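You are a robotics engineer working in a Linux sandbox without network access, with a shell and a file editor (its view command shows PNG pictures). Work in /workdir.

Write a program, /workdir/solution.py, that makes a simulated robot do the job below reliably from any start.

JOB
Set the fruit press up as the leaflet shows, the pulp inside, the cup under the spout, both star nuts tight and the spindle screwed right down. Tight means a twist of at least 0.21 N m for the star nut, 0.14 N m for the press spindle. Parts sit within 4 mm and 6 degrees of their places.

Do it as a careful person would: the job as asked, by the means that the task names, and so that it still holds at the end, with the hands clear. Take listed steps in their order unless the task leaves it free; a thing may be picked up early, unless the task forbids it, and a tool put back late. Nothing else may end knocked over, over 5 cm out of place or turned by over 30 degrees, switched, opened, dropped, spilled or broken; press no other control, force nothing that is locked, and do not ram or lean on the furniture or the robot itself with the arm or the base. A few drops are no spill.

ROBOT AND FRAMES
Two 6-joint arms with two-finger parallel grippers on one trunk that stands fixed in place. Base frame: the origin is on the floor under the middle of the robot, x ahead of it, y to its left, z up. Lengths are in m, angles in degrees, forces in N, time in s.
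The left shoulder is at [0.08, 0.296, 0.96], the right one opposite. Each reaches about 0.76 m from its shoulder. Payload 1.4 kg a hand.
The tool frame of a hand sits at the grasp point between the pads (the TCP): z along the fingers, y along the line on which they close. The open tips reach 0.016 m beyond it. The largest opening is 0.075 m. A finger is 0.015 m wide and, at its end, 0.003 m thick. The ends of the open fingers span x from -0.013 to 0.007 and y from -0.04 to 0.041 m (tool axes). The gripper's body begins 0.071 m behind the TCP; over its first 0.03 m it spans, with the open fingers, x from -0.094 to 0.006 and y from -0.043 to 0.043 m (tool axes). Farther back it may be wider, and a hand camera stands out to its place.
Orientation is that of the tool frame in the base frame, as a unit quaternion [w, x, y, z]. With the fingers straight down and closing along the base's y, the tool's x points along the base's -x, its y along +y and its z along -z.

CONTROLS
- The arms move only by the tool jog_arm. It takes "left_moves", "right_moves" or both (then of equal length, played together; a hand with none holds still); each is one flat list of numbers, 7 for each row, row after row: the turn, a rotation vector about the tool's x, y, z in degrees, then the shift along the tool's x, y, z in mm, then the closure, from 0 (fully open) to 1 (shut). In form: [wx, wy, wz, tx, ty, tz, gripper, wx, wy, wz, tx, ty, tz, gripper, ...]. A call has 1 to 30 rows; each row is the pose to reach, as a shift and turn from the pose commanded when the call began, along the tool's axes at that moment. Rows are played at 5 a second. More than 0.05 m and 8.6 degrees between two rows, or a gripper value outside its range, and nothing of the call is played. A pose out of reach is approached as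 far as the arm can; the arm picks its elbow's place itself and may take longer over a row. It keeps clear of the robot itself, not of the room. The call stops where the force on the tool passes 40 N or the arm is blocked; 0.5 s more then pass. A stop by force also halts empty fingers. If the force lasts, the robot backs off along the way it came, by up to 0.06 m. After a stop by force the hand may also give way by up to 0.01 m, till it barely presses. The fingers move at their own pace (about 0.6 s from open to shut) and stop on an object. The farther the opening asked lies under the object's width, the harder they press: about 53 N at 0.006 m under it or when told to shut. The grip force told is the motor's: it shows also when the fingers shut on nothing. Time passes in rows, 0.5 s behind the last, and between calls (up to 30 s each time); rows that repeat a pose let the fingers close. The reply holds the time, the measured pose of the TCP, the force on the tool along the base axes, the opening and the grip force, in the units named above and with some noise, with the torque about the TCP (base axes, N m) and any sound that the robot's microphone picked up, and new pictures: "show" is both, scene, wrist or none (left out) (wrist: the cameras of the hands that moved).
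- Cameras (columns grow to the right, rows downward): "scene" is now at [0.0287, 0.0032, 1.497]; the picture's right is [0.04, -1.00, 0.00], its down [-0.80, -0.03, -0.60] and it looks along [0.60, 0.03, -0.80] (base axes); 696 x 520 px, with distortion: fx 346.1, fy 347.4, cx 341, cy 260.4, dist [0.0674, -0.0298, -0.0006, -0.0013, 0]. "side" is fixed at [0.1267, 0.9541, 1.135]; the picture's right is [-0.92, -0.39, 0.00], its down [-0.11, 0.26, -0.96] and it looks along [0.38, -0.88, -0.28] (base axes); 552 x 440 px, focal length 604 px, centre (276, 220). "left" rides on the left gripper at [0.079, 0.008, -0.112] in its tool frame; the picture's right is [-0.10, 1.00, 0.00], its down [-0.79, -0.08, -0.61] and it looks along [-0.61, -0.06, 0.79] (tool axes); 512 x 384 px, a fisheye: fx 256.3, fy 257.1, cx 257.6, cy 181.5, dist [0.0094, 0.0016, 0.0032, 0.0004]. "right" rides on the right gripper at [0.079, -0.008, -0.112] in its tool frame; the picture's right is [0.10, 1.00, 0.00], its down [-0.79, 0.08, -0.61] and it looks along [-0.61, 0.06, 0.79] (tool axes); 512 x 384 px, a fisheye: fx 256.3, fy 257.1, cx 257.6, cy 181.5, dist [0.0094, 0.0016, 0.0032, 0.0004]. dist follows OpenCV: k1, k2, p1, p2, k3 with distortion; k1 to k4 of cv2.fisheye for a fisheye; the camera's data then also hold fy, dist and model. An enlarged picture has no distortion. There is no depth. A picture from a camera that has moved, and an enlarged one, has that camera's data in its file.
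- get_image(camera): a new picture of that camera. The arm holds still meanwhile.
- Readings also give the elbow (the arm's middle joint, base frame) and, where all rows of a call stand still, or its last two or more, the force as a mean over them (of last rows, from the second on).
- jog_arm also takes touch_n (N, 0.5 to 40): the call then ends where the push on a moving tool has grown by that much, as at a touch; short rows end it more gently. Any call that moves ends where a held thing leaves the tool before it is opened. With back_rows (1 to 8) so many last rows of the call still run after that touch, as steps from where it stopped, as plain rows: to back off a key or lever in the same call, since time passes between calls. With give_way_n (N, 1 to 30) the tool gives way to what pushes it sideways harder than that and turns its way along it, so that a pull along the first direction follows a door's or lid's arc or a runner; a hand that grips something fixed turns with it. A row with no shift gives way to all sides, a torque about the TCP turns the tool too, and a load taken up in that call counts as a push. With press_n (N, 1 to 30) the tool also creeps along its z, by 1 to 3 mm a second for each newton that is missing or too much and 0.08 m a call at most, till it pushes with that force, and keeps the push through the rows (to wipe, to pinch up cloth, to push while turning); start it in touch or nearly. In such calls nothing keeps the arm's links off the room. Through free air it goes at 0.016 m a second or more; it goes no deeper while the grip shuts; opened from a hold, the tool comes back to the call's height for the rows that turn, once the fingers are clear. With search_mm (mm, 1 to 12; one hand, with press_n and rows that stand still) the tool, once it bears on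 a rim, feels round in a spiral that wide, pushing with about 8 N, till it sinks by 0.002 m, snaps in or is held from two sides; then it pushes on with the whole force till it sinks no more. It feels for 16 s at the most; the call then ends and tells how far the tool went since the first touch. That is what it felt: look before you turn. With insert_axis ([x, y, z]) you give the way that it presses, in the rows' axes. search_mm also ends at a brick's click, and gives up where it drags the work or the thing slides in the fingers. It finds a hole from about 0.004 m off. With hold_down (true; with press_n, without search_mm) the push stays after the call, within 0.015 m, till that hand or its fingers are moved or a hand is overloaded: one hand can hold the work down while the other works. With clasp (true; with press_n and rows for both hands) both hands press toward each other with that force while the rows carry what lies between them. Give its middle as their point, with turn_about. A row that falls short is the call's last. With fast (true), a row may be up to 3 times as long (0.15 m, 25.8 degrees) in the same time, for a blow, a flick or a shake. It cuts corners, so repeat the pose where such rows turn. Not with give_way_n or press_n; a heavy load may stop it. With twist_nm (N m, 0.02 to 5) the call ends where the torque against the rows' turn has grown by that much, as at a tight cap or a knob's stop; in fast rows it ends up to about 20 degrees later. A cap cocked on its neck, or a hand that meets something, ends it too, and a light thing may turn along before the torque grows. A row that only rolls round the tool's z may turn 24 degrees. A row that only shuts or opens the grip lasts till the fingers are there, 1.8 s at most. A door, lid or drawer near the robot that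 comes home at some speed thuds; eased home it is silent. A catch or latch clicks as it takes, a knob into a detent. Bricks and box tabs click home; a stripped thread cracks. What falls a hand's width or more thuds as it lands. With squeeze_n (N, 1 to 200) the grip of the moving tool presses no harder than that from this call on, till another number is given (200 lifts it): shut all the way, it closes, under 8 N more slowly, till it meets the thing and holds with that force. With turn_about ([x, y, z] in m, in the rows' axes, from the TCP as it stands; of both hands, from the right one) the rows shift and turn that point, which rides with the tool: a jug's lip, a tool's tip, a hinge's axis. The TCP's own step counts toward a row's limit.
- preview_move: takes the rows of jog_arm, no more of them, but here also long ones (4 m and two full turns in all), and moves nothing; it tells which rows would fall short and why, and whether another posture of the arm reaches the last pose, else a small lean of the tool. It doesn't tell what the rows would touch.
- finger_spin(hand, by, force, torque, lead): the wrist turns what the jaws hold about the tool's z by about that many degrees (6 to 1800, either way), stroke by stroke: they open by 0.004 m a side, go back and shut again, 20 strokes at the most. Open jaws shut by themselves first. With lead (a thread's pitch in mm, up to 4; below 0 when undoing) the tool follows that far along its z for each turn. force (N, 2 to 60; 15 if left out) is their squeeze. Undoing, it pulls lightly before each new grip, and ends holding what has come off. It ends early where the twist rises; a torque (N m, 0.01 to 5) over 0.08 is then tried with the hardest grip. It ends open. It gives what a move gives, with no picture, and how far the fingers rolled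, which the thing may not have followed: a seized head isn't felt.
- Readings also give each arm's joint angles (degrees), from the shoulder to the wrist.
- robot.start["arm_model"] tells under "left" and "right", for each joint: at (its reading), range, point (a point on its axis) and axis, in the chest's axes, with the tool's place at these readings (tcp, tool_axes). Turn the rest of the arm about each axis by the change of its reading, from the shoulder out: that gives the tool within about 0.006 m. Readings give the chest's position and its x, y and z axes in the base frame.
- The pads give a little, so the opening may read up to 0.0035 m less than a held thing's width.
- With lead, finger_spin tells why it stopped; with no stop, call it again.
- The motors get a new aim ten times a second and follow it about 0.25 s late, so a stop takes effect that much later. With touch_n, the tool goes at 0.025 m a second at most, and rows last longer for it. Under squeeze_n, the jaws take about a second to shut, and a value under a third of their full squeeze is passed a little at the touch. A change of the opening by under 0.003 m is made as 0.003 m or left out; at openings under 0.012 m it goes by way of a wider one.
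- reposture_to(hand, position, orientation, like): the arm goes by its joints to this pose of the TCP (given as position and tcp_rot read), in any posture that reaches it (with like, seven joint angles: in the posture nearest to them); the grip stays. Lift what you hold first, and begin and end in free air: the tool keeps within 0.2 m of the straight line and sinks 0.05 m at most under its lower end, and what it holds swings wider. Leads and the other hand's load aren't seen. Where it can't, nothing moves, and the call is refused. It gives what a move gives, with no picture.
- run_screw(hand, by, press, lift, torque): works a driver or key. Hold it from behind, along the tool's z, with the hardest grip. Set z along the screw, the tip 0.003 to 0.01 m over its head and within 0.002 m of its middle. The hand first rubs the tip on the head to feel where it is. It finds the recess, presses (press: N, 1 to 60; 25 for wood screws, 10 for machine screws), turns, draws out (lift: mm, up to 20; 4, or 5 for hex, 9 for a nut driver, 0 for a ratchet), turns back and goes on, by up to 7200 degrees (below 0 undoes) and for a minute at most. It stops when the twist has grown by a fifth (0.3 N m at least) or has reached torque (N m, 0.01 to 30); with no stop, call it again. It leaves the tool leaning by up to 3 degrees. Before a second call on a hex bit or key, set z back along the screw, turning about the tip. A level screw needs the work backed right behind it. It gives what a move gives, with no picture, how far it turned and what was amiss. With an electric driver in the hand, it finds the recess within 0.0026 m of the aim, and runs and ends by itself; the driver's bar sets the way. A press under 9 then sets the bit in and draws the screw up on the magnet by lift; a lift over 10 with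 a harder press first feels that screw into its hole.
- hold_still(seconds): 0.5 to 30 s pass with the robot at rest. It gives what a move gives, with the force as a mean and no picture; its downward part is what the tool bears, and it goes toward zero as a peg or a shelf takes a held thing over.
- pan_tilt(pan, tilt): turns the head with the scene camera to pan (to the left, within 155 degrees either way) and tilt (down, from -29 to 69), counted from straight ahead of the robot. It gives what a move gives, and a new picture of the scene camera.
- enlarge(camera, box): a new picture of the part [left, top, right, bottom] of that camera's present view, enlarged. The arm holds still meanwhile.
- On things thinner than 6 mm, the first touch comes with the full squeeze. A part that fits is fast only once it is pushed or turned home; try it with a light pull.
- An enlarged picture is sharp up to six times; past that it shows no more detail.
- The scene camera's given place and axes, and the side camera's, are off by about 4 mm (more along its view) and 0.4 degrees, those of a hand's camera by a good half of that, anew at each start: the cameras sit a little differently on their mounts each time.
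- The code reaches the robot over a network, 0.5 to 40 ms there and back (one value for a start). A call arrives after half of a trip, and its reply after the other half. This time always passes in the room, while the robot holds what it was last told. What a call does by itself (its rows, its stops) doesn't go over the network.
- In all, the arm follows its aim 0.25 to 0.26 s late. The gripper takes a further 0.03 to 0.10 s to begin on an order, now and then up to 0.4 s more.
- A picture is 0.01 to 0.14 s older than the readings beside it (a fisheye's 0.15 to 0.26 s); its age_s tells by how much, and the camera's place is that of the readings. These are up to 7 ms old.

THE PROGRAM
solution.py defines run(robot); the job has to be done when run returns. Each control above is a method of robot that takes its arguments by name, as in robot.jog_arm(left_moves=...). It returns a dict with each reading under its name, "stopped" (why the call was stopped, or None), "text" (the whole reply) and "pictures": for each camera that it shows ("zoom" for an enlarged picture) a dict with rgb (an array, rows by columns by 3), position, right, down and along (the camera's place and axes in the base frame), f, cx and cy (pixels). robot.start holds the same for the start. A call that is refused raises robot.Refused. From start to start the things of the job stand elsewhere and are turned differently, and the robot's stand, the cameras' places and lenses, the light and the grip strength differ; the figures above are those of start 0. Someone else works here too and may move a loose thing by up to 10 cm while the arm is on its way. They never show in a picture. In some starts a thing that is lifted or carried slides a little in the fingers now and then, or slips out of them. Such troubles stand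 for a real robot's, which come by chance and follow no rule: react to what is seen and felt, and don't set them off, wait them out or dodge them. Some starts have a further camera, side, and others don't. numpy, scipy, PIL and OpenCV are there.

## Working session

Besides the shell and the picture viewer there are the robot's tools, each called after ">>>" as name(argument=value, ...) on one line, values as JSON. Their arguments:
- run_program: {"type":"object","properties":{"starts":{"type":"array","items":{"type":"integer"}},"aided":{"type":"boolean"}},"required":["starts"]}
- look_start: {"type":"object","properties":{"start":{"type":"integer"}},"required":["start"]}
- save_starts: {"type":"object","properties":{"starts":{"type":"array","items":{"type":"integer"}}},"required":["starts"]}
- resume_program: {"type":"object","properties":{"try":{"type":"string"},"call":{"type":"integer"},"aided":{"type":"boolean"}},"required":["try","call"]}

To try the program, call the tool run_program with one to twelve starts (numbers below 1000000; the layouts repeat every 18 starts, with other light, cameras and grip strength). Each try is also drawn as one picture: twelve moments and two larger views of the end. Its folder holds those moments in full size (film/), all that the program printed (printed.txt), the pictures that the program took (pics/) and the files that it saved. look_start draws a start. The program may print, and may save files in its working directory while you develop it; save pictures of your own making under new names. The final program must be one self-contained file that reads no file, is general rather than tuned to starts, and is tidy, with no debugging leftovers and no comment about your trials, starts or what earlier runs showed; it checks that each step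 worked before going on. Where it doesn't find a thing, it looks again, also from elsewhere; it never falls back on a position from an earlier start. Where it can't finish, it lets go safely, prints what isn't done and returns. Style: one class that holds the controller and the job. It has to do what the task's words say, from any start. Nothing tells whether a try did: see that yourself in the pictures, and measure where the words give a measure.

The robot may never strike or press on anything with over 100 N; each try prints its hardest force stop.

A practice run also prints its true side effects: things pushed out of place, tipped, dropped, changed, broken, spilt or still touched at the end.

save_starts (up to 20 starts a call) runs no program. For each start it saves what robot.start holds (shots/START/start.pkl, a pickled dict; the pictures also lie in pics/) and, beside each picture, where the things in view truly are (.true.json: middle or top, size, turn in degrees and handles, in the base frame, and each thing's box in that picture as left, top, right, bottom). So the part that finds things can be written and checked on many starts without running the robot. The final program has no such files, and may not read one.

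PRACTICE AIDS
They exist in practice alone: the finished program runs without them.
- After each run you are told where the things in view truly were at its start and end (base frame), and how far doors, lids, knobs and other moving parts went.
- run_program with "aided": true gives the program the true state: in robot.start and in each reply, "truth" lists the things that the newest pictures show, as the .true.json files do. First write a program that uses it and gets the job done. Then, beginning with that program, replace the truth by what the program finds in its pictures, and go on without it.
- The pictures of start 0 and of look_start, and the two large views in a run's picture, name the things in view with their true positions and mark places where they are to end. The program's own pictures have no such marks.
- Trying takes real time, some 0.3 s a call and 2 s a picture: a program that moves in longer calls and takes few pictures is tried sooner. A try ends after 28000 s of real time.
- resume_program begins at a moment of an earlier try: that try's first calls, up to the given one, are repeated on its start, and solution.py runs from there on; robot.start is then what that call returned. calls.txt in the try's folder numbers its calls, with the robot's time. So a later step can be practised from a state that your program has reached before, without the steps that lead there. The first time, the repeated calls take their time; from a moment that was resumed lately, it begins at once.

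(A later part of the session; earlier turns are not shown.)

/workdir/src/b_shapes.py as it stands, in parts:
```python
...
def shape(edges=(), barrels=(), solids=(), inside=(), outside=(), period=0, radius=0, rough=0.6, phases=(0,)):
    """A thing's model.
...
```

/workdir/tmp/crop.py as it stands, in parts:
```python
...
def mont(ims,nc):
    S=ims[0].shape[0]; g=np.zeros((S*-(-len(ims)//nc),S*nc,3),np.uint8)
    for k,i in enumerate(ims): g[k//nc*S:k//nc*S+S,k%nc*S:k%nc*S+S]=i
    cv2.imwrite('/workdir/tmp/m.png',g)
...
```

```bash
cd /workdir; grep -nE "CHOOSE|SITS|PRINT|FOUND|SURVEY|FAILED|END|inspect|!!|sweep|CHECKPOINT" runs/031_start42/log.txt | cut -c1-190; ls runs/031_start42
```

```text
2:[10 14s] SURVEY base(438,-52) rack(342,219) beam(289,-349) plate(411,-249) hoop(537,-250) strainer(479,-456) parcel(483,152) block(496,231) cup(698,-281) spindle(648,278) nut0(242,14) nut1
18:[56 150s] CHECKPOINT 00 cpu 28
19:[56 150s] CHOOSE strainer -> seat right tilt 10 w 7.5 drop 12.5 via (0, 0, 35) effort 1.6 at 484.6 -453.6
43:[83 199s] SITS strainer True -0.8 0.2 -1.0 targetTRUTH strainer 1.2 -0.6 -0.5 tilt 0 est 0.0 yaw 37.0 off -5.6 -2.9 0.6
44:[83 199s] CHECKPOINT 01 cpu 32
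45:[83 199s] CHOOSE parcel -> seat left tilt 24 w 59 drop 0 via (0, 0, 35) effort 0.7 at 487.0 154.8
66:[109 248s] SITS parcel True -0.3 1.1 -1.4 targetTRUTH parcel 1.0 -0.5 -1.5 tilt 0 est 0.0 yaw -19.0 off -5.8 -2.7 0.7
67:[109 248s] CHECKPOINT 02 cpu 34
68:[109 248s] CHOOSE stave4 -> slot4 right tilt 30 w 9 drop 0 via (0, 28, 36) effort 1.0 at 295.6 163.4
92:[141 342s] SITS stave4 True -0.3 0.2 -0.4 targetTRUTH stave4 0.7 -0.5 -0.5 tilt 0 est 0.0 yaw -0.0 off -5.5 -2.9 0.3
93:[141 342s] CHECKPOINT 03 cpu 71
94:[141 342s] CHOOSE stave9 -> slot3 right tilt 18 w 9 drop 0 via (0, 28, 36) effort 1.5 at 344.1 147.4
116:[167 388s] SITS stave9 True -0.7 0.0 0.4 targetTRUTH stave9 0.5 -0.9 -0.5 tilt 0 est 0.0 yaw -0.0 off -5.4 -2.9 0.3
117:[167 388s] CHECKPOINT 04 cpu 76
118:[167 388s] CHOOSE stave0 -> slot5 left tilt 36 w 9 drop 0 via (0, 28, 36) effort 1.0 at 348.4 300.5
140:[195 446s] SITS stave0 True 0.2 0.4 0.5 targetTRUTH stave0 -0.8 -0.0 -0.5 tilt 0 est 0.0 yaw 0.0 off -5.3 -2.9 0.4
141:[195 446s] CHECKPOINT 05 cpu 80
142:[195 446s] CHOOSE stave1 -> slot6 left tilt 18 w 9 drop 0 via (0, 28, 36) effort 1.1 at 331.3 267.3
165:[226 504s] SITS stave1 True -0.6 0.3 0.4 targetTRUTH stave1 0.0 0.9 -0.5 tilt 0 est 0.0 yaw 0.0 off -5.0 -3.2 0.5
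166:[226 504s] CHECKPOINT 06 cpu 84
167:[226 504s] CHOOSE stave3 -> slot7 right tilt 60 w 9 drop 0 via (0, 0, 100) effort 1.1 at 305.0 200.6
190:[254 560s] SITS stave3 True -0.2 -0.1 -0.2 targetTRUTH stave3 0.6 0.5 -0.5 tilt 0 est 0.0 yaw 0.0 off -4.9 -3.5 0.3
191:[254 560s] CHECKPOINT 07 cpu 88
192:[254 560s] CHOOSE stave8 -> slot2 right tilt 60 w 9 drop 0 via (0, 0, 100) effort 1.0 at 354.8 181.5
226:[290 618s] SITS stave8 True -0.3 0.2 -0.2 targetTRUTH stave8 0.3 0.1 -0.5 tilt 0 est 0.0 yaw 0.0 off -5.0 -3.3 0.4
227:[290 618s] CHECKPOINT 08 cpu 92
228:[290 618s] CHOOSE stave5 -> slot1 left tilt 36 w 9 drop 0 via (0, 28, 36) effort 0.8 at 394.7 282.1
249:[322 683s] SITS stave5 True -0.3 0.2 0.6 targetTRUTH stave5 0.2 0.2 -0.5 tilt 0 est 0.0 yaw 0.0 off -4.9 -3.3 0.2
250:[322 683s] CHECKPOINT 09 cpu 96
251:[322 683s] CHOOSE stave2 -> slot8 left tilt 6 w 9 drop 0 via (0, 28, 36) effort 0.7 at 318.8 234.0
272:[352 735s] SITS stave2 True -0.0 0.3 0.1 targetTRUTH stave2 -0.1 0.0 -0.5 tilt 0 est 0.0 yaw -0.0 off -4.4 -3.3 0.3
273:[352 735s] CHECKPOINT 10 cpu 99
274:[352 735s] CHOOSE stave6 -> slot0 left tilt 24 w 9 drop 0 via (0, 28, 36) effort 0.8 at 381.3 247.1
294:[378 791s] SITS stave6 True 0.2 0.2 0.1 targetTRUTH stave6 0.2 0.2 -0.5 tilt 0 est 0.0 yaw 0.0 off -4.5 -3.0 0.1
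295:[378 791s] CHECKPOINT 11 cpu 103
296:[378 791s] CHOOSE stave7 -> slot9 left tilt 18 w 9 drop 0 via (0, 28, 36) effort 0.9 at 368.6 214.3
319:[407 843s] SITS stave7 True 0.4 -0.0 0.6 targetTRUTH stave7 0.1 -0.7 -0.5 tilt 0 est 0.0 yaw -0.0 off -4.5 -2.8 0.0
320:[407 843s] CHECKPOINT 12 cpu 106
321:[407 843s] CHOOSE hoop -> seat right tilt 12 w 15.5 drop 0 via (0, 0, 30) effort 0.7 at 542.5 -247.4
402:PRINT Trying again: the hoop does not go in. 
477:PRINT Trying again: the hoop does not go in. 
490:[562 1086s] CHOOSE hoop -> seat right tilt 18 w 15.5 drop 0 via (0, 0, 30) effort 0.7 at 423.0 -432.0
582:PRINT Trying again: the hoop does not go in. 
604:[673 1253s] SITS hoop True -0.1 -0.6 -1.5 targetTRUTH hoop 0.8 -0.2 -1.0 tilt 0 est 0.0 yaw -39.0 off -4.3 -2.1 -0.0
605:[673 1253s] CHECKPOINT 13 cpu 146
606:[673 1253s] CHOOSE plate -> seat right tilt 18 w 25.5 drop 0 via (0, 0, 54) effort 0.9 at 415.8 -246.6
630:[698 1303s] SITS plate True -1.0 -1.7 0.3 targetTRUTH plate 3.3 1.1 -1.5 tilt 0 est 0.0 yaw -18.0 off -4.4 -2.0 0.0
631:[698 1303s] CHECKPOINT 14 cpu 149
632:[698 1303s] CHOOSE beam -> seat right tilt 18 w 30 drop 0 via (0, 0, 44) effort 1.0 at 295.0 -347.0
657:[725 1354s] SITS beam True -0.2 -0.0 -0.8 targetTRUTH beam 0.4 0.9 -0.5 tilt 0 est 0.0 yaw 0.0 off -4.4 -2.1 -0.1
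658:[725 1354s] CHECKPOINT 15 cpu 153
659:[725 1354s] CHOOSE nut0 -> seat right tilt 24 w 29 drop 0 via (0, 0, 25) effort 0.7 at 246.8 15.6
681:[753 1401s] SITS nut0 True 0.3 0.7 0.5 target
682:[753 1401s] sweep nut0 right 12 [285.  202.5 112.5]
708:[814 1614s]   !! stopped in row 17 (right hand): the torque grew by the amount asked; the commanded pose is now the measured one []
727:[836 1652s] CHECKPOINT 16 cpu 159
728:[836 1652s] CHOOSE nut1 -> seat right tilt 36 w 29 drop 0 via (0, 0, 25) effort 0.8 at 319.4 -202.9
752:[861 1699s] SITS nut1 True 0.4 0.6 0.9 target
753:[861 1699s] sweep nut1 left 24 [217.5 142.5  67.5]
779:[922 1893s]   !! stopped in row 4 (left hand): the torque grew by the amount asked; the commanded pose is now the measured one []
795:[951 1977s]   !! stopped in row 13 (left hand): the torque grew by the amount asked; the commanded pose is now the measured one []
812:[971 2010s] CHECKPOINT 17 cpu 166
814:[984 2044s] inspect spindle 595.3 245.5 True 649.1 281.1 743.7
815:[984 2044s] FOUND spindle 649.1 281.1 743.7 lean 72
816:[984 2044s] CHOOSE spindle -> seat left tilt 36 w 53 drop 0 via (0, 0, 62) effort 1.4 at 649.1 281.1
840:[1011 2104s] SITS spindle True -0.5 0.0 1.5 target
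841:[1011 2104s] sweep spindle right 36 [285.  210.  142.5]
880:[1096 2378s]   !! stopped in row 4 (right hand): the torque grew by the amount asked; the commanded pose is now the measured one []
893:[1114 2403s]   !! stopped in row 4 (right hand): the torque grew by the amount asked; the commanded pose is now the measured one []
926:[1150 2449s] CHECKPOINT 18 cpu 206
927:[1150 2449s] CHECKPOINT 18 cpu 207
928:[1150 2449s] CHOOSE cup -> seat right tilt 54 w 52 drop 0 via (42, 0, 30) effort 1.2 at 703.5 -277.0
956:[1179 2503s] SITS cup True -0.3 1.0 1.5 target
957:[1179 2503s] CHECKPOINT 19 cpu 211
958:PRINT The press is set up. 
959:[1182 2515s] END cpu 211
calls.txt
ck
film
film.png
fit
log.txt
pics
printed.txt
solution.py
watchdog.txt
```

```bash
cd /workdir; sed -n 321,604p runs/031_start42/log.txt | cut -c1-150 | grep -v "^\S* \S*   held" | head -130; cat tmp/crop.py
```

```text
[407 843s] CHOOSE hoop -> seat right tilt 12 w 15.5 drop 0 via (0, 0, 30) effort 0.7 at 542.5 -247.4
[412 862s]   measure hoop 0.76/0.74 -0.7 -1.0 -1.1 0.0 0.0 0.0
[412 862s]   looked TRUTH hoop 0.3 -1.2 -1.6 tilt 0 est 0.0 yaw -1.4 off -4.5 -2.8 0.0
[413 864s]   glide -3.6 -1.8 -31.5 err -2.6 -0.5 -2.0 0.0 0.3 0.3 F -1.5 0.9 3.3 
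[414 866s]   settle True 1 -2.7 -0.5 -2.0 0.0 0.3 0.3 -> -0.9 -0.2 -0.4 0.0 0.0 -0.1
[415 867s]   glide 0.9 0.2 -12.6 err -1.0 -0.2 -1.8 0.0 0.4 0.0 F -0.5 0.0 3.4 
[416 869s]   settle True 1 -1.1 -0.2 -1.8 0.0 0.4 0.0 -> -0.0 -0.1 -0.6 0.0 0.1 0.0
[417 870s]   close 1 gap 15.6 36.5
[421 876s]   measure hoop 0.82/0.74 0.0 -0.7 0.2 0.1 -0.3 -0.2
[421 876s]   measure hoop 0.82/0.74 -0.0 -0.7 0.2 0.1 -0.3 -0.2
[425 885s]   base right True share 0.68 moved -0.0 0.4 0.1 0.0 0.0 0.1 | base -0.0 0.2 0.0 0.0
[425 885s]   measure hoop 0.84/0.76 0.1 0.0 0.3 0.0 -0.2 -0.0
[425 885s]   measure hoop 0.82/0.74 0.1 -0.1 0.4 0.0 -0.1 -0.0
[426 888s]   glide -1.0 -0.1 -14.0 err 1.0 0.1 -1.0 0.1 0.0 -0.1 F 0.7 0.1 2.0 
[428 889s]   base right True share 0.62 moved 0.1 -0.2 -0.0 -0.0 -0.0 0.0 | base 0.0 -0.1 0.0 0.0
[428 889s]   measure hoop 0.81/0.73 0.2 -0.2 -0.2 -0.1 0.1 -0.0
[428 889s]   measure hoop 0.81/0.73 0.2 -0.3 -0.1 -0.1 0.1 -0.1
[433 897s]   settle True 5 1.1 0.0 -1.3 0.0 0.2 -0.1 -> -0.2 -0.1 -1.3 -0.0 0.5 0.2
[434 899s]   glide -0.1 0.3 -8.1 err -0.9 -1.3 0.3 -0.0 0.3 -0.0 F 7.7 4.2 -0.2 
[435 900s]   glide 0.8 1.2 -7.1 err 3.3 -0.1 6.1 0.0 -0.8 -0.2 F 5.1 2.6 7.7 
[437 902s]   measure base 0.63/0.54 -1.1 0.1 -0.6 0.0 0.2 0.0
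[437 902s]   measure hoop 0.82/0.73 0.2 0.0 -0.4 0.1 -0.0 0.0
[437 902s]   seen_inside False
[438 903s]   glide -3.0 -0.1 10.2 err -0.1 -0.7 1.3 -0.3 0.2 0.1 F 0.5 0.2 -5.3 
[440 904s]   base right True share 0.65 moved -0.0 0.2 -0.0 0.0 0.0 0.0 | base -0.0 0.1 0.0 0.0
[440 904s]   measure hoop 0.81/0.73 -0.0 0.1 0.1 0.1 -0.1 0.0
[440 904s]   measure hoop 0.81/0.73 -0.0 0.1 0.2 0.1 -0.1 0.0
[441 907s]   settle True 1 0.1 -0.6 1.7 -0.2 0.1 0.1 -> 0.5 -0.4 1.1 -0.3 0.1 0.4
[442 909s]   glide -0.7 0.7 -10.3 err -0.9 -0.1 -0.1 0.1 0.1 0.2 F 3.4 1.7 3.3 
[443 910s]   glide 0.8 0.3 -6.5 err 2.9 -0.1 6.2 0.0 -0.8 -0.1 F 5.7 3.1 9.5 
[445 911s]   measure base 0.66/0.55 -1.0 -0.2 -0.3 -0.1 0.2 0.0
[445 911s]   measure hoop 0.81/0.72 0.0 -0.1 -0.2 -0.0 0.0 -0.0
[445 911s]   seen_inside False
[446 913s]   glide -2.8 -1.8 10.1 err -1.4 -0.1 1.9 -0.3 0.2 0.3 F -0.9 0.2 -4.9 
[448 914s]   base right True share 0.64 moved 0.2 0.0 0.0 0.0 0.0 0.0 | base 0.1 0.0 0.0 0.0
[448 914s]   measure hoop 0.80/0.72 -0.1 0.2 0.1 0.0 0.0 0.1
[448 914s]   measure hoop 0.80/0.72 -0.1 0.2 0.1 0.0 0.1 0.1
[453 923s]   settle True 5 -1.5 0.1 2.1 -0.3 0.2 0.4 -> -0.4 -0.1 -0.9 -0.8 0.1 1.5
[454 924s]   glide -0.1 1.2 -8.4 err -0.6 -1.5 0.7 -0.1 0.2 -0.1 F 7.0 6.6 -0.5 
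[455 926s]   glide 0.5 1.4 -7.3 err 3.8 0.2 6.3 0.2 -0.9 -0.1 F 5.9 3.1 8.6 
[457 927s]   measure base 0.68/0.56 -1.2 0.0 -0.1 -0.1 0.3 0.0
[457 927s]   measure hoop 0.82/0.73 0.0 -0.2 -0.3 -0.1 -0.1 -0.0
[457 927s]   seen_inside False
[458 930s]   glide -3.0 3.3 10.0 err -1.7 -2.1 -0.7 -0.1 0.4 -0.1 F -8.1 -6.7 -4.5 
[460 930s]   base right True share 0.66 moved -0.2 0.2 -0.0 0.0 0.0 0.0 | base -0.1 0.1 0.0 0.0
[460 930s]   measure hoop 0.79/0.72 0.1 -0.2 -0.1 -0.1 -0.1 -0.1
[460 930s]   measure hoop 0.79/0.72 0.1 -0.2 -0.1 -0.1 -0.1 -0.1
[461 933s]   settle True 1 -1.5 -2.5 -0.7 -0.2 0.3 -0.2 -> -0.2 -0.0 0.2 0.1 -0.3 1.9
[462 934s]   glide -0.3 1.8 -8.9 err -1.0 -1.9 -0.0 -0.3 0.3 0.2 F 0.0 -0.4 3.6 
[463 936s]   glide 0.8 2.0 -6.8 err 2.6 0.1 6.6 0.1 -0.6 -0.0 F 4.2 1.4 7.1 
[465 937s]   measure base 0.67/0.55 -1.1 0.6 0.1 -0.0 0.2 0.0
[465 937s]   measure hoop 0.81/0.73 0.0 0.1 0.1 0.1 0.0 0.0
[465 937s]   seen_inside False
[466 940s]   glide -3.0 -5.2 9.7 err 1.6 -1.2 2.8 -0.2 -0.0 -0.0 F -1.4 0.0 -5.2 
[468 940s]   base right True share 0.66 moved -0.1 -0.1 -0.0 -0.0 0.0 -0.0 | base -0.0 -0.0 0.0 0.0
[468 940s]   measure hoop 0.82/0.74 -0.2 0.0 -0.2 0.0 0.1 0.0
[468 940s]   measure hoop 0.82/0.74 -0.2 0.0 -0.2 0.0 0.1 0.0
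[469 943s]   settle True 1 1.6 -1.0 3.1 -0.1 0.0 -0.0 -> 0.0 0.2 0.8 0.1 0.7 -0.0
[470 945s]   glide -0.2 -0.2 -10.3 err -0.7 -1.1 -0.0 0.0 0.3 0.0 F 8.7 4.3 0.9 
[471 946s]   glide 0.6 1.1 -6.7 err 3.7 0.4 6.0 -0.1 -1.0 -0.0 F 5.5 2.2 8.7 
[473 947s]   measure base 0.67/0.55 -1.0 0.1 0.0 -0.1 0.2 0.0
[473 947s]   measure hoop 0.81/0.72 0.2 -0.1 0.1 -0.0 -0.1 -0.0
[473 947s]   seen_inside False
[474 950s]   glide -2.6 6.3 10.3 err -1.6 -0.7 -2.0 -0.2 0.2 0.1 F -7.7 -7.7 -3.3 
[476 951s]   base right True share 0.69 moved -0.0 0.3 -0.0 -0.0 0.0 0.0 | base 0.0 0.1 0.0 0.0
[476 951s]   measure hoop 0.79/0.72 0.2 -0.3 0.1 -0.1 -0.1 -0.2
[476 951s]   measure hoop 0.79/0.72 0.2 -0.3 0.1 -0.1 -0.1 -0.1
[477 953s]   settle True 1 -1.6 -0.8 -1.9 -0.1 0.1 -0.1 -> 0.3 -0.3 -1.2 -0.4 -0.6 1.5
[478 955s]   glide -0.5 1.4 -7.5 err -1.1 -0.2 -1.4 -0.2 0.3 -0.1 F -0.9 -0.1 3.0 
[479 956s]   glide 1.0 0.1 -5.4 err 0.9 0.4 5.0 -0.0 -0.2 -0.2 F 3.9 3.2 7.8 
[481 957s]   measure base 0.66/0.55 -0.4 0.1 -0.2 0.0 0.1 0.0
[481 957s]   measure hoop 0.81/0.73 -0.2 0.2 0.3 0.0 -0.0 -0.0
[481 957s]   seen_inside False
PRINT Trying again: the hoop does not go in. 
[486 971s]   base scene True share 0.87 moved 0.2 -0.3 -0.0 0.0 -0.0 -0.1 | base 0.1 -0.5 -0.0 -0.1
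[489 978s]   measure hoop 0.80/0.73 -0.3 0.2 -1.5 0.3 0.2 -0.1
[489 978s]   measure hoop 0.89/0.80 0.2 -0.2 -2.3 -0.6 0.1 -0.1
[493 988s]   base right True share 0.73 moved 0.3 0.1 0.1 -0.0 -0.0 0.1 | base 0.1 0.0 -0.0 0.1
[493 988s]   measure hoop 0.81/0.73 0.1 0.1 0.1 0.1 -0.5 -0.0
[493 988s]   measure hoop 0.83/0.75 0.2 0.4 -0.2 0.1 -0.8 -0.0
[494 990s]   glide 1.5 -3.1 -14.2 err -0.1 0.0 -0.8 0.0 -0.0 0.0 F -0.5 1.4 2.3 
[496 991s]   base right True share 0.64 moved -0.2 -0.1 -0.1 -0.0 0.0 -0.0 | base -0.1 -0.0 0.0 -0.0
[496 991s]   measure hoop 0.75/0.68 -0.1 0.1 -0.3 0.1 0.1 0.0
[496 991s]   measure hoop 0.76/0.69 -0.0 0.3 -0.6 0.1 -0.1 0.0
[497 994s]   glide 0.1 -0.0 -7.8 err -1.2 -1.7 -1.5 -0.2 0.1 -0.2 F 1.5 1.0 1.9 
[498 995s]   glide 1.2 1.5 -5.1 err 1.8 0.7 5.0 0.3 -0.5 -0.1 F 3.1 1.8 5.5 
[500 997s]   rest 2 0.0 -0.1 0.2 -0.2 -0.1 -0.0 q 37.0 32.1 80.7 65.3 9.0 -76.7
[501 997s]   measure base 0.64/0.55 -1.2 0.7 -0.1 -0.0 0.2 0.1
[501 997s]   measure hoop 0.78/0.70 0.1 0.1 -0.5 -0.0 -0.2 -0.0
[501 997s]   seen_inside False
[502 1000s]   glide -1.7 -0.6 11.4 err -0.7 -0.6 1.4 -0.1 0.1 -0.1 F -0.8 -0.3 -5.5 
[504 1001s]   base right True share 0.68 moved -0.4 0.2 -0.0 0.0 0.0 0.0 | base -0.2 0.1 0.0 0.0
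[504 1001s]   measure hoop 0.79/0.71 -0.0 0.1 -0.2 -0.0 -0.1 0.0
[504 1001s]   measure hoop 0.79/0.71 0.0 0.2 -0.4 0.0 -0.2 0.0
[509 1009s]   settle True 5 -0.2 -0.6 1.5 -0.0 -0.1 -0.1 -> 0.1 -0.3 1.6 -0.1 -0.1 0.1
[510 1011s]   glide -0.1 0.3 -10.5 err -1.4 -1.2 -2.2 -0.2 0.2 -0.1 F -4.0 -2.4 0.6 
[511 1012s]   glide 1.3 1.1 -4.6 err 1.4 0.3 4.5 0.1 -0.4 -0.0 F 1.9 1.4 4.8 
[513 1014s]   rest 2 0.0 0.1 -0.0 -0.2 -0.1 0.0 q 37.0 32.2 80.6 65.6 9.0 -76.7
[514 1014s]   measure base 0.64/0.54 -0.9 0.5 -0.5 0.3 0.1 -0.1
[514 1014s]   measure hoop 0.78/0.70 0.1 0.1 -0.1 -0.1 -0.1 -0.0
[514 1014s]   seen_inside False
[515 1017s]   glide -2.1 -2.4 11.8 err -0.2 -0.5 -0.4 -0.2 0.1 -0.0 F -2.1 0.2 -5.3 
[517 1018s]   base right True share 0.68 moved 0.0 -0.0 -0.0 0.0 0.0 -0.0 | base 0.0 -0.0 0.0 -0.0
[517 1018s]   measure hoop 0.78/0.71 -0.0 0.0 -0.1 -0.0 -0.0 0.0
[517 1018s]   measure hoop 0.78/0.71 -0.0 0.1 -0.2 -0.0 -0.1 0.0
[518 1020s]   glide -0.0 0.4 -8.9 err -1.2 -1.1 -2.3 -0.2 0.3 -0.0 F 1.1 0.8 2.8 
[519 1022s]   glide 1.1 0.9 -4.5 err 1.5 0.3 4.0 -0.0 -0.3 0.0 F 3.8 3.2 6.6 
[521 1024s]   rest 2 0.0 -0.0 0.1 -0.2 -0.1 0.0 q 36.6 32.2 80.5 65.9 9.0 -77.0
[522 1024s]   measure base 0.68/0.56 -0.8 0.2 0.2 -0.0 0.2 -0.1
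[522 1024s]   measure hoop 0.81/0.72 0.1 0.2 0.2 0.0 -0.0 0.0
[522 1024s]   seen_inside False
[523 1026s]   glide -1.5 3.1 11.9 err 0.5 0.4 -1.1 0.1 -0.0 -0.1 F -8.0 -7.6 -3.1 
[525 1027s]   base right True share 0.63 moved -0.0 0.2 0.0 0.0 0.0 0.0 | base -0.0 0.1 0.0 0.0
[525 1027s]   measure hoop 0.81/0.73 0.1 0.3 0.3 0.1 -0.2 0.1
[525 1027s]   measure hoop 0.81/0.73 0.1 0.3 0.3 0.1 -0.1 0.0
[526 1029s]   settle True 1 0.6 0.5 -0.8 0.2 -0.2 0.0 -> 0.4 -0.0 -0.7 0.3 -0.1 -0.6
[527 1031s]   glide -0.2 -0.5 -8.1 err -0.4 -0.7 -2.2 -0.2 0.1 -0.0 F 1.7 0.5 3.0 
[528 1032s]   glide 0.3 0.6 -4.5 err 1.4 1.0 3.8 0.1 -0.1 -0.0 F 2.8 0.7 6.1 
[530 1033s]   measure base 0.64/0.54 -0.9 0.3 -0.3 0.0 0.2 -0.0
[530 1033s]   measure hoop 0.79/0.71 0.2 -0.0 -0.2 -0.1 0.0 -0.0
[530 1033s]   seen_inside False
[531 1036s]   glide -1.9 -6.2 11.8 err 1.1 0.4 1.4 0.2 -0.4 -0.1 F -1.3 0.5 -5.3 
[533 1037s]   base right True share 0.67 moved -0.1 0.2 0.0 0.0 0.0 0.0 | base -0.0 0.1 -0.0 0.0
[533 1037s]   measure hoop 0.80/0.72 -0.0 0.1 -0.1 0.0 0.1 0.0
[533 1037s]   measure hoop 0.80/0.72 0.0 0.1 -0.1 0.0 0.1 0.0
[534 1039s]   settle True 1 1.2 0.3 1.6 0.2 -0.3 -0.1 -> -0.0 0.0 1.4 0.3 0.1 -1.0
[535 1041s]   glide 0.3 -0.8 -10.4 err -0.6 -0.9 -1.6 -0.1 0.1 -0.0 F 0.6 -0.8 2.1 
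[536 1042s]   glide 0.6 0.8 -5.0 err 1.7 0.7 4.1 0.2 -0.4 -0.0 F 2.1 1.0 5.4 
[538 1044s]   measure base 0.67/0.56 -0.8 -0.3 -0.1 -0.1 0.2 -0.1
[538 1044s]   measure hoop 0.83/0.73 -0.1 0.1 -0.0 0.1 -0.0 0.0
import os,sys,glob,pickle; sys.path.insert(0,'/workdir')
from press import *
def seen_edges(pic,m,T,bl): return in_view(pic,facing_edges(pic,m,T),T,bl)
# crop.py size ncols marks run:n:tag ...
def get(spec):
    r,n,tag=spec.split(':'); return pickle.load(open(glob.glob(f'/workdir/runs/*{r}/fit/{int(n):04d}_{tag}*.pkl')[0],'rb'))
def tile(pic,model,T,bl,S,marks=True,text=''):
    U=pixels(pic,apply(T,edges_from(model,apply(inv(T),pic['frame'][:3,3]))[:,:3])); c=(U.min(0)+U.max(0))/2; w=(U.max(0)-U.min(0)).max()*float(os.environ.get("W",1.35)); k=S/w
    im=cv2.warpAffine(pic['rgb'][:,:,::-1],np.array([[k,0,S/2-k*(c[0]-.5)-.5],[0,k,S/2-k*(c[1]-.5)-.5]]),(S,S),flags=cv2.INTER_CUBIC)
    im=(255*(im/255.)**.7).astype(np.uint8)
    if marks:
        for u in (pixels(pic,apply(T,seen_edges(pic,model,T,bl)[:,:3]))-c)*k+S/2-.5: cv2.circle(im,(int(u[0]*8),int(u[1]*8)),7,(0,255,0),-1,cv2.LINE_AA,3)
    cv2.putText(im,text,(3,14),0,.45,(0,0,255),1); return im
def mont(ims,nc):
    S=ims[0].shape[0]; g=np.zeros((S*-(-len(ims)//nc),S*nc,3),np.uint8)
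    for k,i in enumerate(ims): g[k//nc*S:k//nc*S+S,k%nc*S:k%nc*S+S]=i
    cv2.imwrite('/workdir/tmp/m.png',g)
if __name__=='__main__':
    S,nc,marks=map(int,sys.argv[1:4]); ims=[]
    for spec in sys.argv[4:]:
        pic,tag,model,prior,T,bl=get(spec); ims.append(tile(pic,model,T,bl,S,marks,spec))
    mont(ims,nc)
```

```bash
cd /workdir; cat > tmp/mont.py <<'E'
import sys,cv2,numpy as np,glob
# mont.py W NCOLS files...
W,nc=int(sys.argv[1]),int(sys.argv[2]); ims=[]
for f in sys.argv[3:]:
    im=cv2.imread(f); 
    if im is None: print('missing',f); continue
    im=cv2.resize(im,(W,int(W*.75)),interpolation=cv2.INTER_AREA); cv2.putText(im,f.split('/')[-3][-12:]+' '+f.split('/')[-1][:14],(3,14),0,.45,(0,0,255),1); ims.append(im)
H=ims[0].shape[0]; g=np.zeros((H*-(-len(ims)//nc),W*nc,3),np.uint8)
for k,i in enumerate(ims): g[k//nc*H:k//nc*H+H,k%nc*W:k%nc*W+W]=i
cv2.imwrite('/workdir/tmp/m.png',g)
E
ls runs/031_start42/pics | sed -n '1,12p'; ls runs/031_start42/fit/*.jpg | awk -F/ '{print $NF}' | tr '\n' ' ' | grep -o "040.*0605" | head -3; python3 tmp/mont.py 520 3 runs/031_start42/fit/{0407,0425,0437,0486,0538,0673}.jpg
```

```text
000_left.json
000_left.png
000_right.json
000_right.png
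000_scene.json
000_scene.png
000_side.json
000_side.png
005_scene.json
005_scene.png
006_zoom.json
006_zoom.png
```

View /workdir/tmp/m.png

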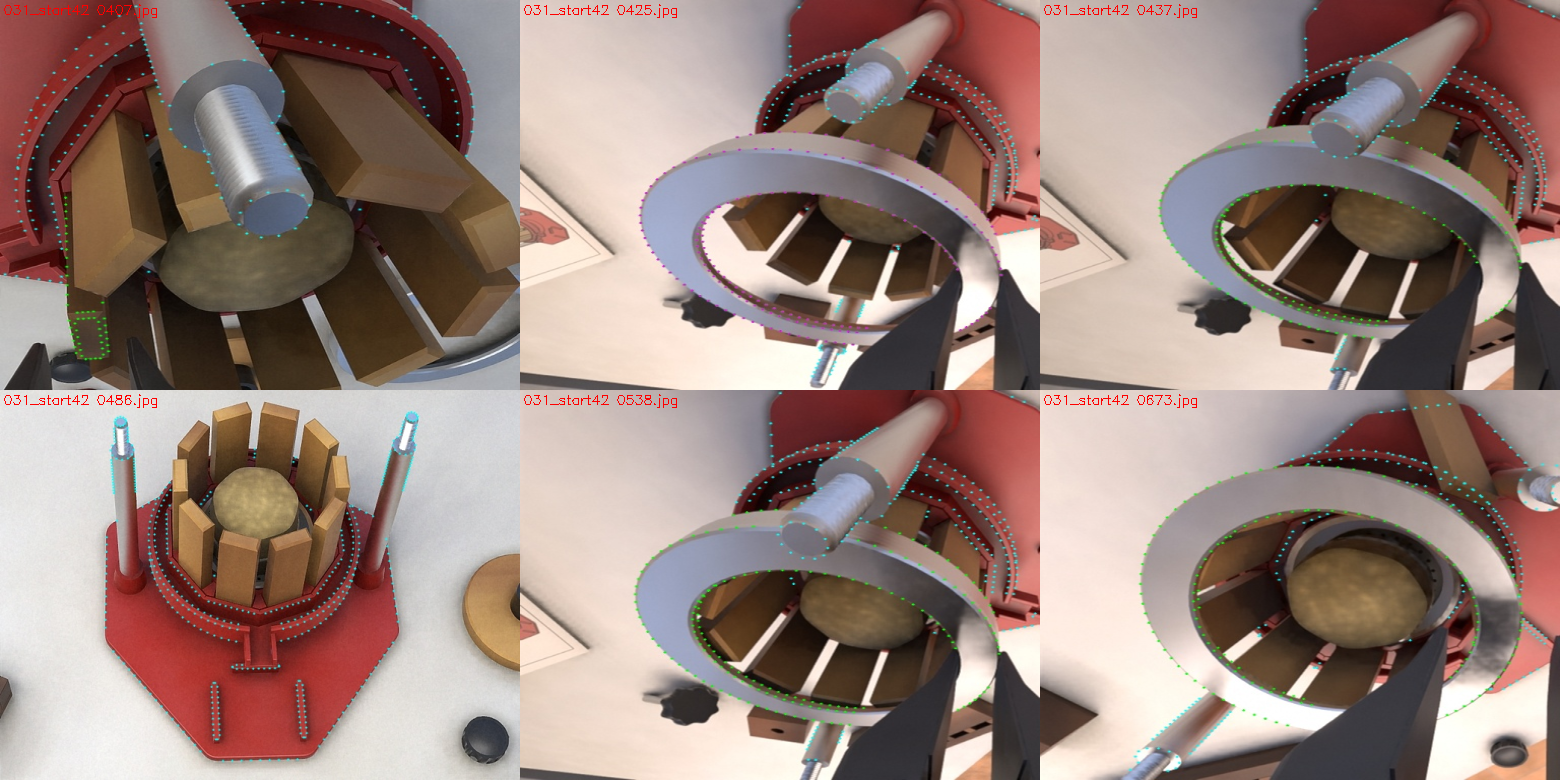

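```bash
cd /workdir; sed -n 476,604p runs/031_start42/log.txt | cut -c1-150 | grep -E "glide|PRINT|CHOOSE|SITS|scene|!!" | tail -48; python3 - <<'E'
import cv2,numpy as np
a=cv2.imread('/workdir/runs/031_start42/pics/486_zoom.png'); print(a.shape)
import glob
fs=sorted(glob.glob('/workdir/runs/031_start42/pics/*_scene.png')); print([f[-13:] for f in fs])
E
```

```text
PRINT Trying again: the hoop does not go in. 
[550 1066s]   base scene True share 0.86 moved 0.2 -0.3 0.0 0.0 -0.0 -0.0 | base 0.1 -0.4 -0.0 -0.0
[557 1080s]   glide 0.3 0.3 -40.3 err 0.2 1.0 1.2 -0.1 -0.3 -0.0 F 0.0 0.0 2.2 
[562 1086s] CHOOSE hoop -> seat right tilt 18 w 15.5 drop 0 via (0, 0, 30) effort 0.7 at 423.0 -432.0
[566 1093s]   glide -2.2 0.3 -31.6 err 0.4 0.6 0.4 0.1 0.1 0.2 F 0.3 -1.7 4.1 
[567 1095s]   glide -0.4 -0.6 -13.5 err -1.5 0.5 -0.1 -0.0 -0.3 -0.3 F 0.9 0.2 2.9 
[578 1115s]   glide -1.3 -0.7 -13.1 err 0.8 0.1 0.7 0.1 -0.1 -0.1 F 1.1 -0.5 2.4 
[584 1123s]   glide -0.2 -0.2 -9.1 err 2.1 -3.3 3.7 -0.9 -0.7 -0.1 F -0.6 -0.7 2.3 
[587 1126s]   glide -1.8 3.1 5.4 err 0.7 -0.5 1.4 -0.1 -0.1 -0.1 F 0.2 -0.7 -4.3 
[591 1132s]   glide 0.1 -0.1 -9.8 err 2.4 -3.5 3.5 -1.0 -0.9 -0.2 F 0.2 0.7 2.5 
[596 1138s]   glide -1.1 1.7 -1.1 err 1.6 -2.6 1.0 -0.5 -0.5 -0.3 F -1.7 -4.7 -0.5 
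[597 1140s]   glide -1.2 2.2 -7.6 err 2.4 -2.9 5.6 -0.6 -0.8 -0.4 F 2.0 0.8 5.8 
[600 1143s]   glide -1.7 0.6 10.4 err 0.2 -0.5 -2.1 0.2 0.2 0.1 F -1.6 0.1 -5.1 
[608 1154s]   glide -0.8 0.5 -7.3 err 2.2 -2.0 3.0 -0.1 -0.6 -0.4 F -4.9 -6.2 -1.3 
[612 1160s]   glide -0.9 1.0 -0.1 err 1.2 -1.7 0.9 -0.3 -0.3 -0.4 F -6.0 -8.5 -2.1 
[613 1162s]   glide -0.8 1.3 -7.5 err 1.7 -1.7 4.3 -0.2 -0.6 -0.4 F 0.6 -0.8 5.5 
[616 1165s]   glide -1.1 5.0 11.6 err -0.1 1.4 -0.2 0.4 0.2 0.1 F -2.1 -5.2 -3.9 
[621 1171s]   glide -3.8 3.3 -9.4 err 3.0 -3.0 3.1 -0.3 -0.5 -0.3 F -4.5 -6.5 -0.9 
[625 1177s]   glide -1.3 1.0 -1.1 err 1.5 -1.4 1.1 -0.2 -0.3 -0.3 F 4.2 3.0 1.2 
[626 1179s]   glide -1.1 1.1 -7.5 err 1.0 -2.1 2.8 -0.3 -0.4 -0.2 F 1.2 -0.6 3.5 
[629 1182s]   glide -0.9 -3.2 12.9 err -1.2 1.8 -0.7 0.4 0.4 0.3 F -2.0 -0.8 -5.4 
[637 1194s]   glide -5.3 4.3 -8.1 err -0.9 -0.1 -0.2 0.2 0.2 0.2 F -7.2 -7.8 -3.3 
[638 1195s]   glide 0.6 0.3 -6.3 err 1.5 0.8 6.4 -0.3 -1.1 0.4 F 1.7 2.1 6.3 
[641 1198s]   glide -1.3 6.1 9.6 err -0.5 -0.3 0.2 0.0 0.1 0.0 F -6.8 -9.1 -3.4 
[645 1203s]   glide 0.2 -0.4 -9.9 err -2.6 0.9 -0.3 0.1 0.4 -0.1 F -2.2 -0.5 1.0 
[646 1205s]   glide 2.4 -0.9 -6.3 err 0.4 -0.6 3.9 -0.4 -0.5 -0.1 F -0.2 2.1 3.9 
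PRINT Trying again: the hoop does not go in. 
[654 1222s]   base scene True share 0.84 moved 0.2 0.5 -0.0 0.0 -0.0 -0.0 | base 0.2 0.4 -0.0 -0.0
[662 1241s]   glide -0.0 -0.8 -13.7 err -0.3 0.3 0.9 0.2 -0.0 0.3 F 0.7 0.3 0.9 
[666 1245s]   glide 0.2 -0.1 -9.3 err -0.7 -0.7 -0.6 -0.1 0.1 -0.2 F 0.7 0.7 2.3 
[667 1247s]   glide 0.8 0.5 -6.1 err -0.0 -0.3 4.2 -0.1 0.1 -0.1 F -1.1 -1.7 3.6 
[673 1253s] SITS hoop True -0.1 -0.6 -1.5 targetTRUTH hoop 0.8 -0.2 -1.0 tilt 0 est 0.0 yaw -39.0 off -4.3 -2.1 -0.0[ WARN:0@0.008] global loadsave.cpp:275 findDecoder imread_('/workdir/runs/031_start42/pics/486_zoom.png'): can't open/read file: check file path/integrity
Traceback (most recent call last):
  File "<stdin>", line 2, in <module>
AttributeError: 'NoneType' object has no attribute 'shape'
```

```bash
cd /workdir; ls runs/031_start42/pics | grep -v json | awk -F_ '$1>=480 && $1<=690' | tr '\n' ' '; python3 tmp/mont.py 780 2 runs/031_start42/fit/{0486,0550,0654,0580}.jpg
```

```text
484_zoom.png 487_zoom.png 492_zoom.png 495_zoom.png 504_zoom.png 507_zoom.png 512_zoom.png 515_zoom.png 521_zoom.png 524_zoom.png 529_zoom.png 533_scene.png 534_zoom.png 537_zoom.png 541_zoom.png 544_zoom.png 549_zoom.png 552_zoom.png 562_zoom.png 565_zoom.png 571_zoom.png 574_zoom.png 579_zoom.png 582_zoom.png 587_zoom.png 590_zoom.png 594_zoom.png 598_scene.png 599_zoom.png 602_zoom.png 605_zoom.png 608_zoom.png 614_zoom.png 622_zoom.png 626_zoom.png 629_zoom.png 636_zoom.png 639_zoom.png 644_zoom.png 649_zoom.png 652_zoom.png 660_zoom.png 665_zoom.png 668_zoom.png 673_zoom.png 678_zoom.png 682_zoom.png 
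```

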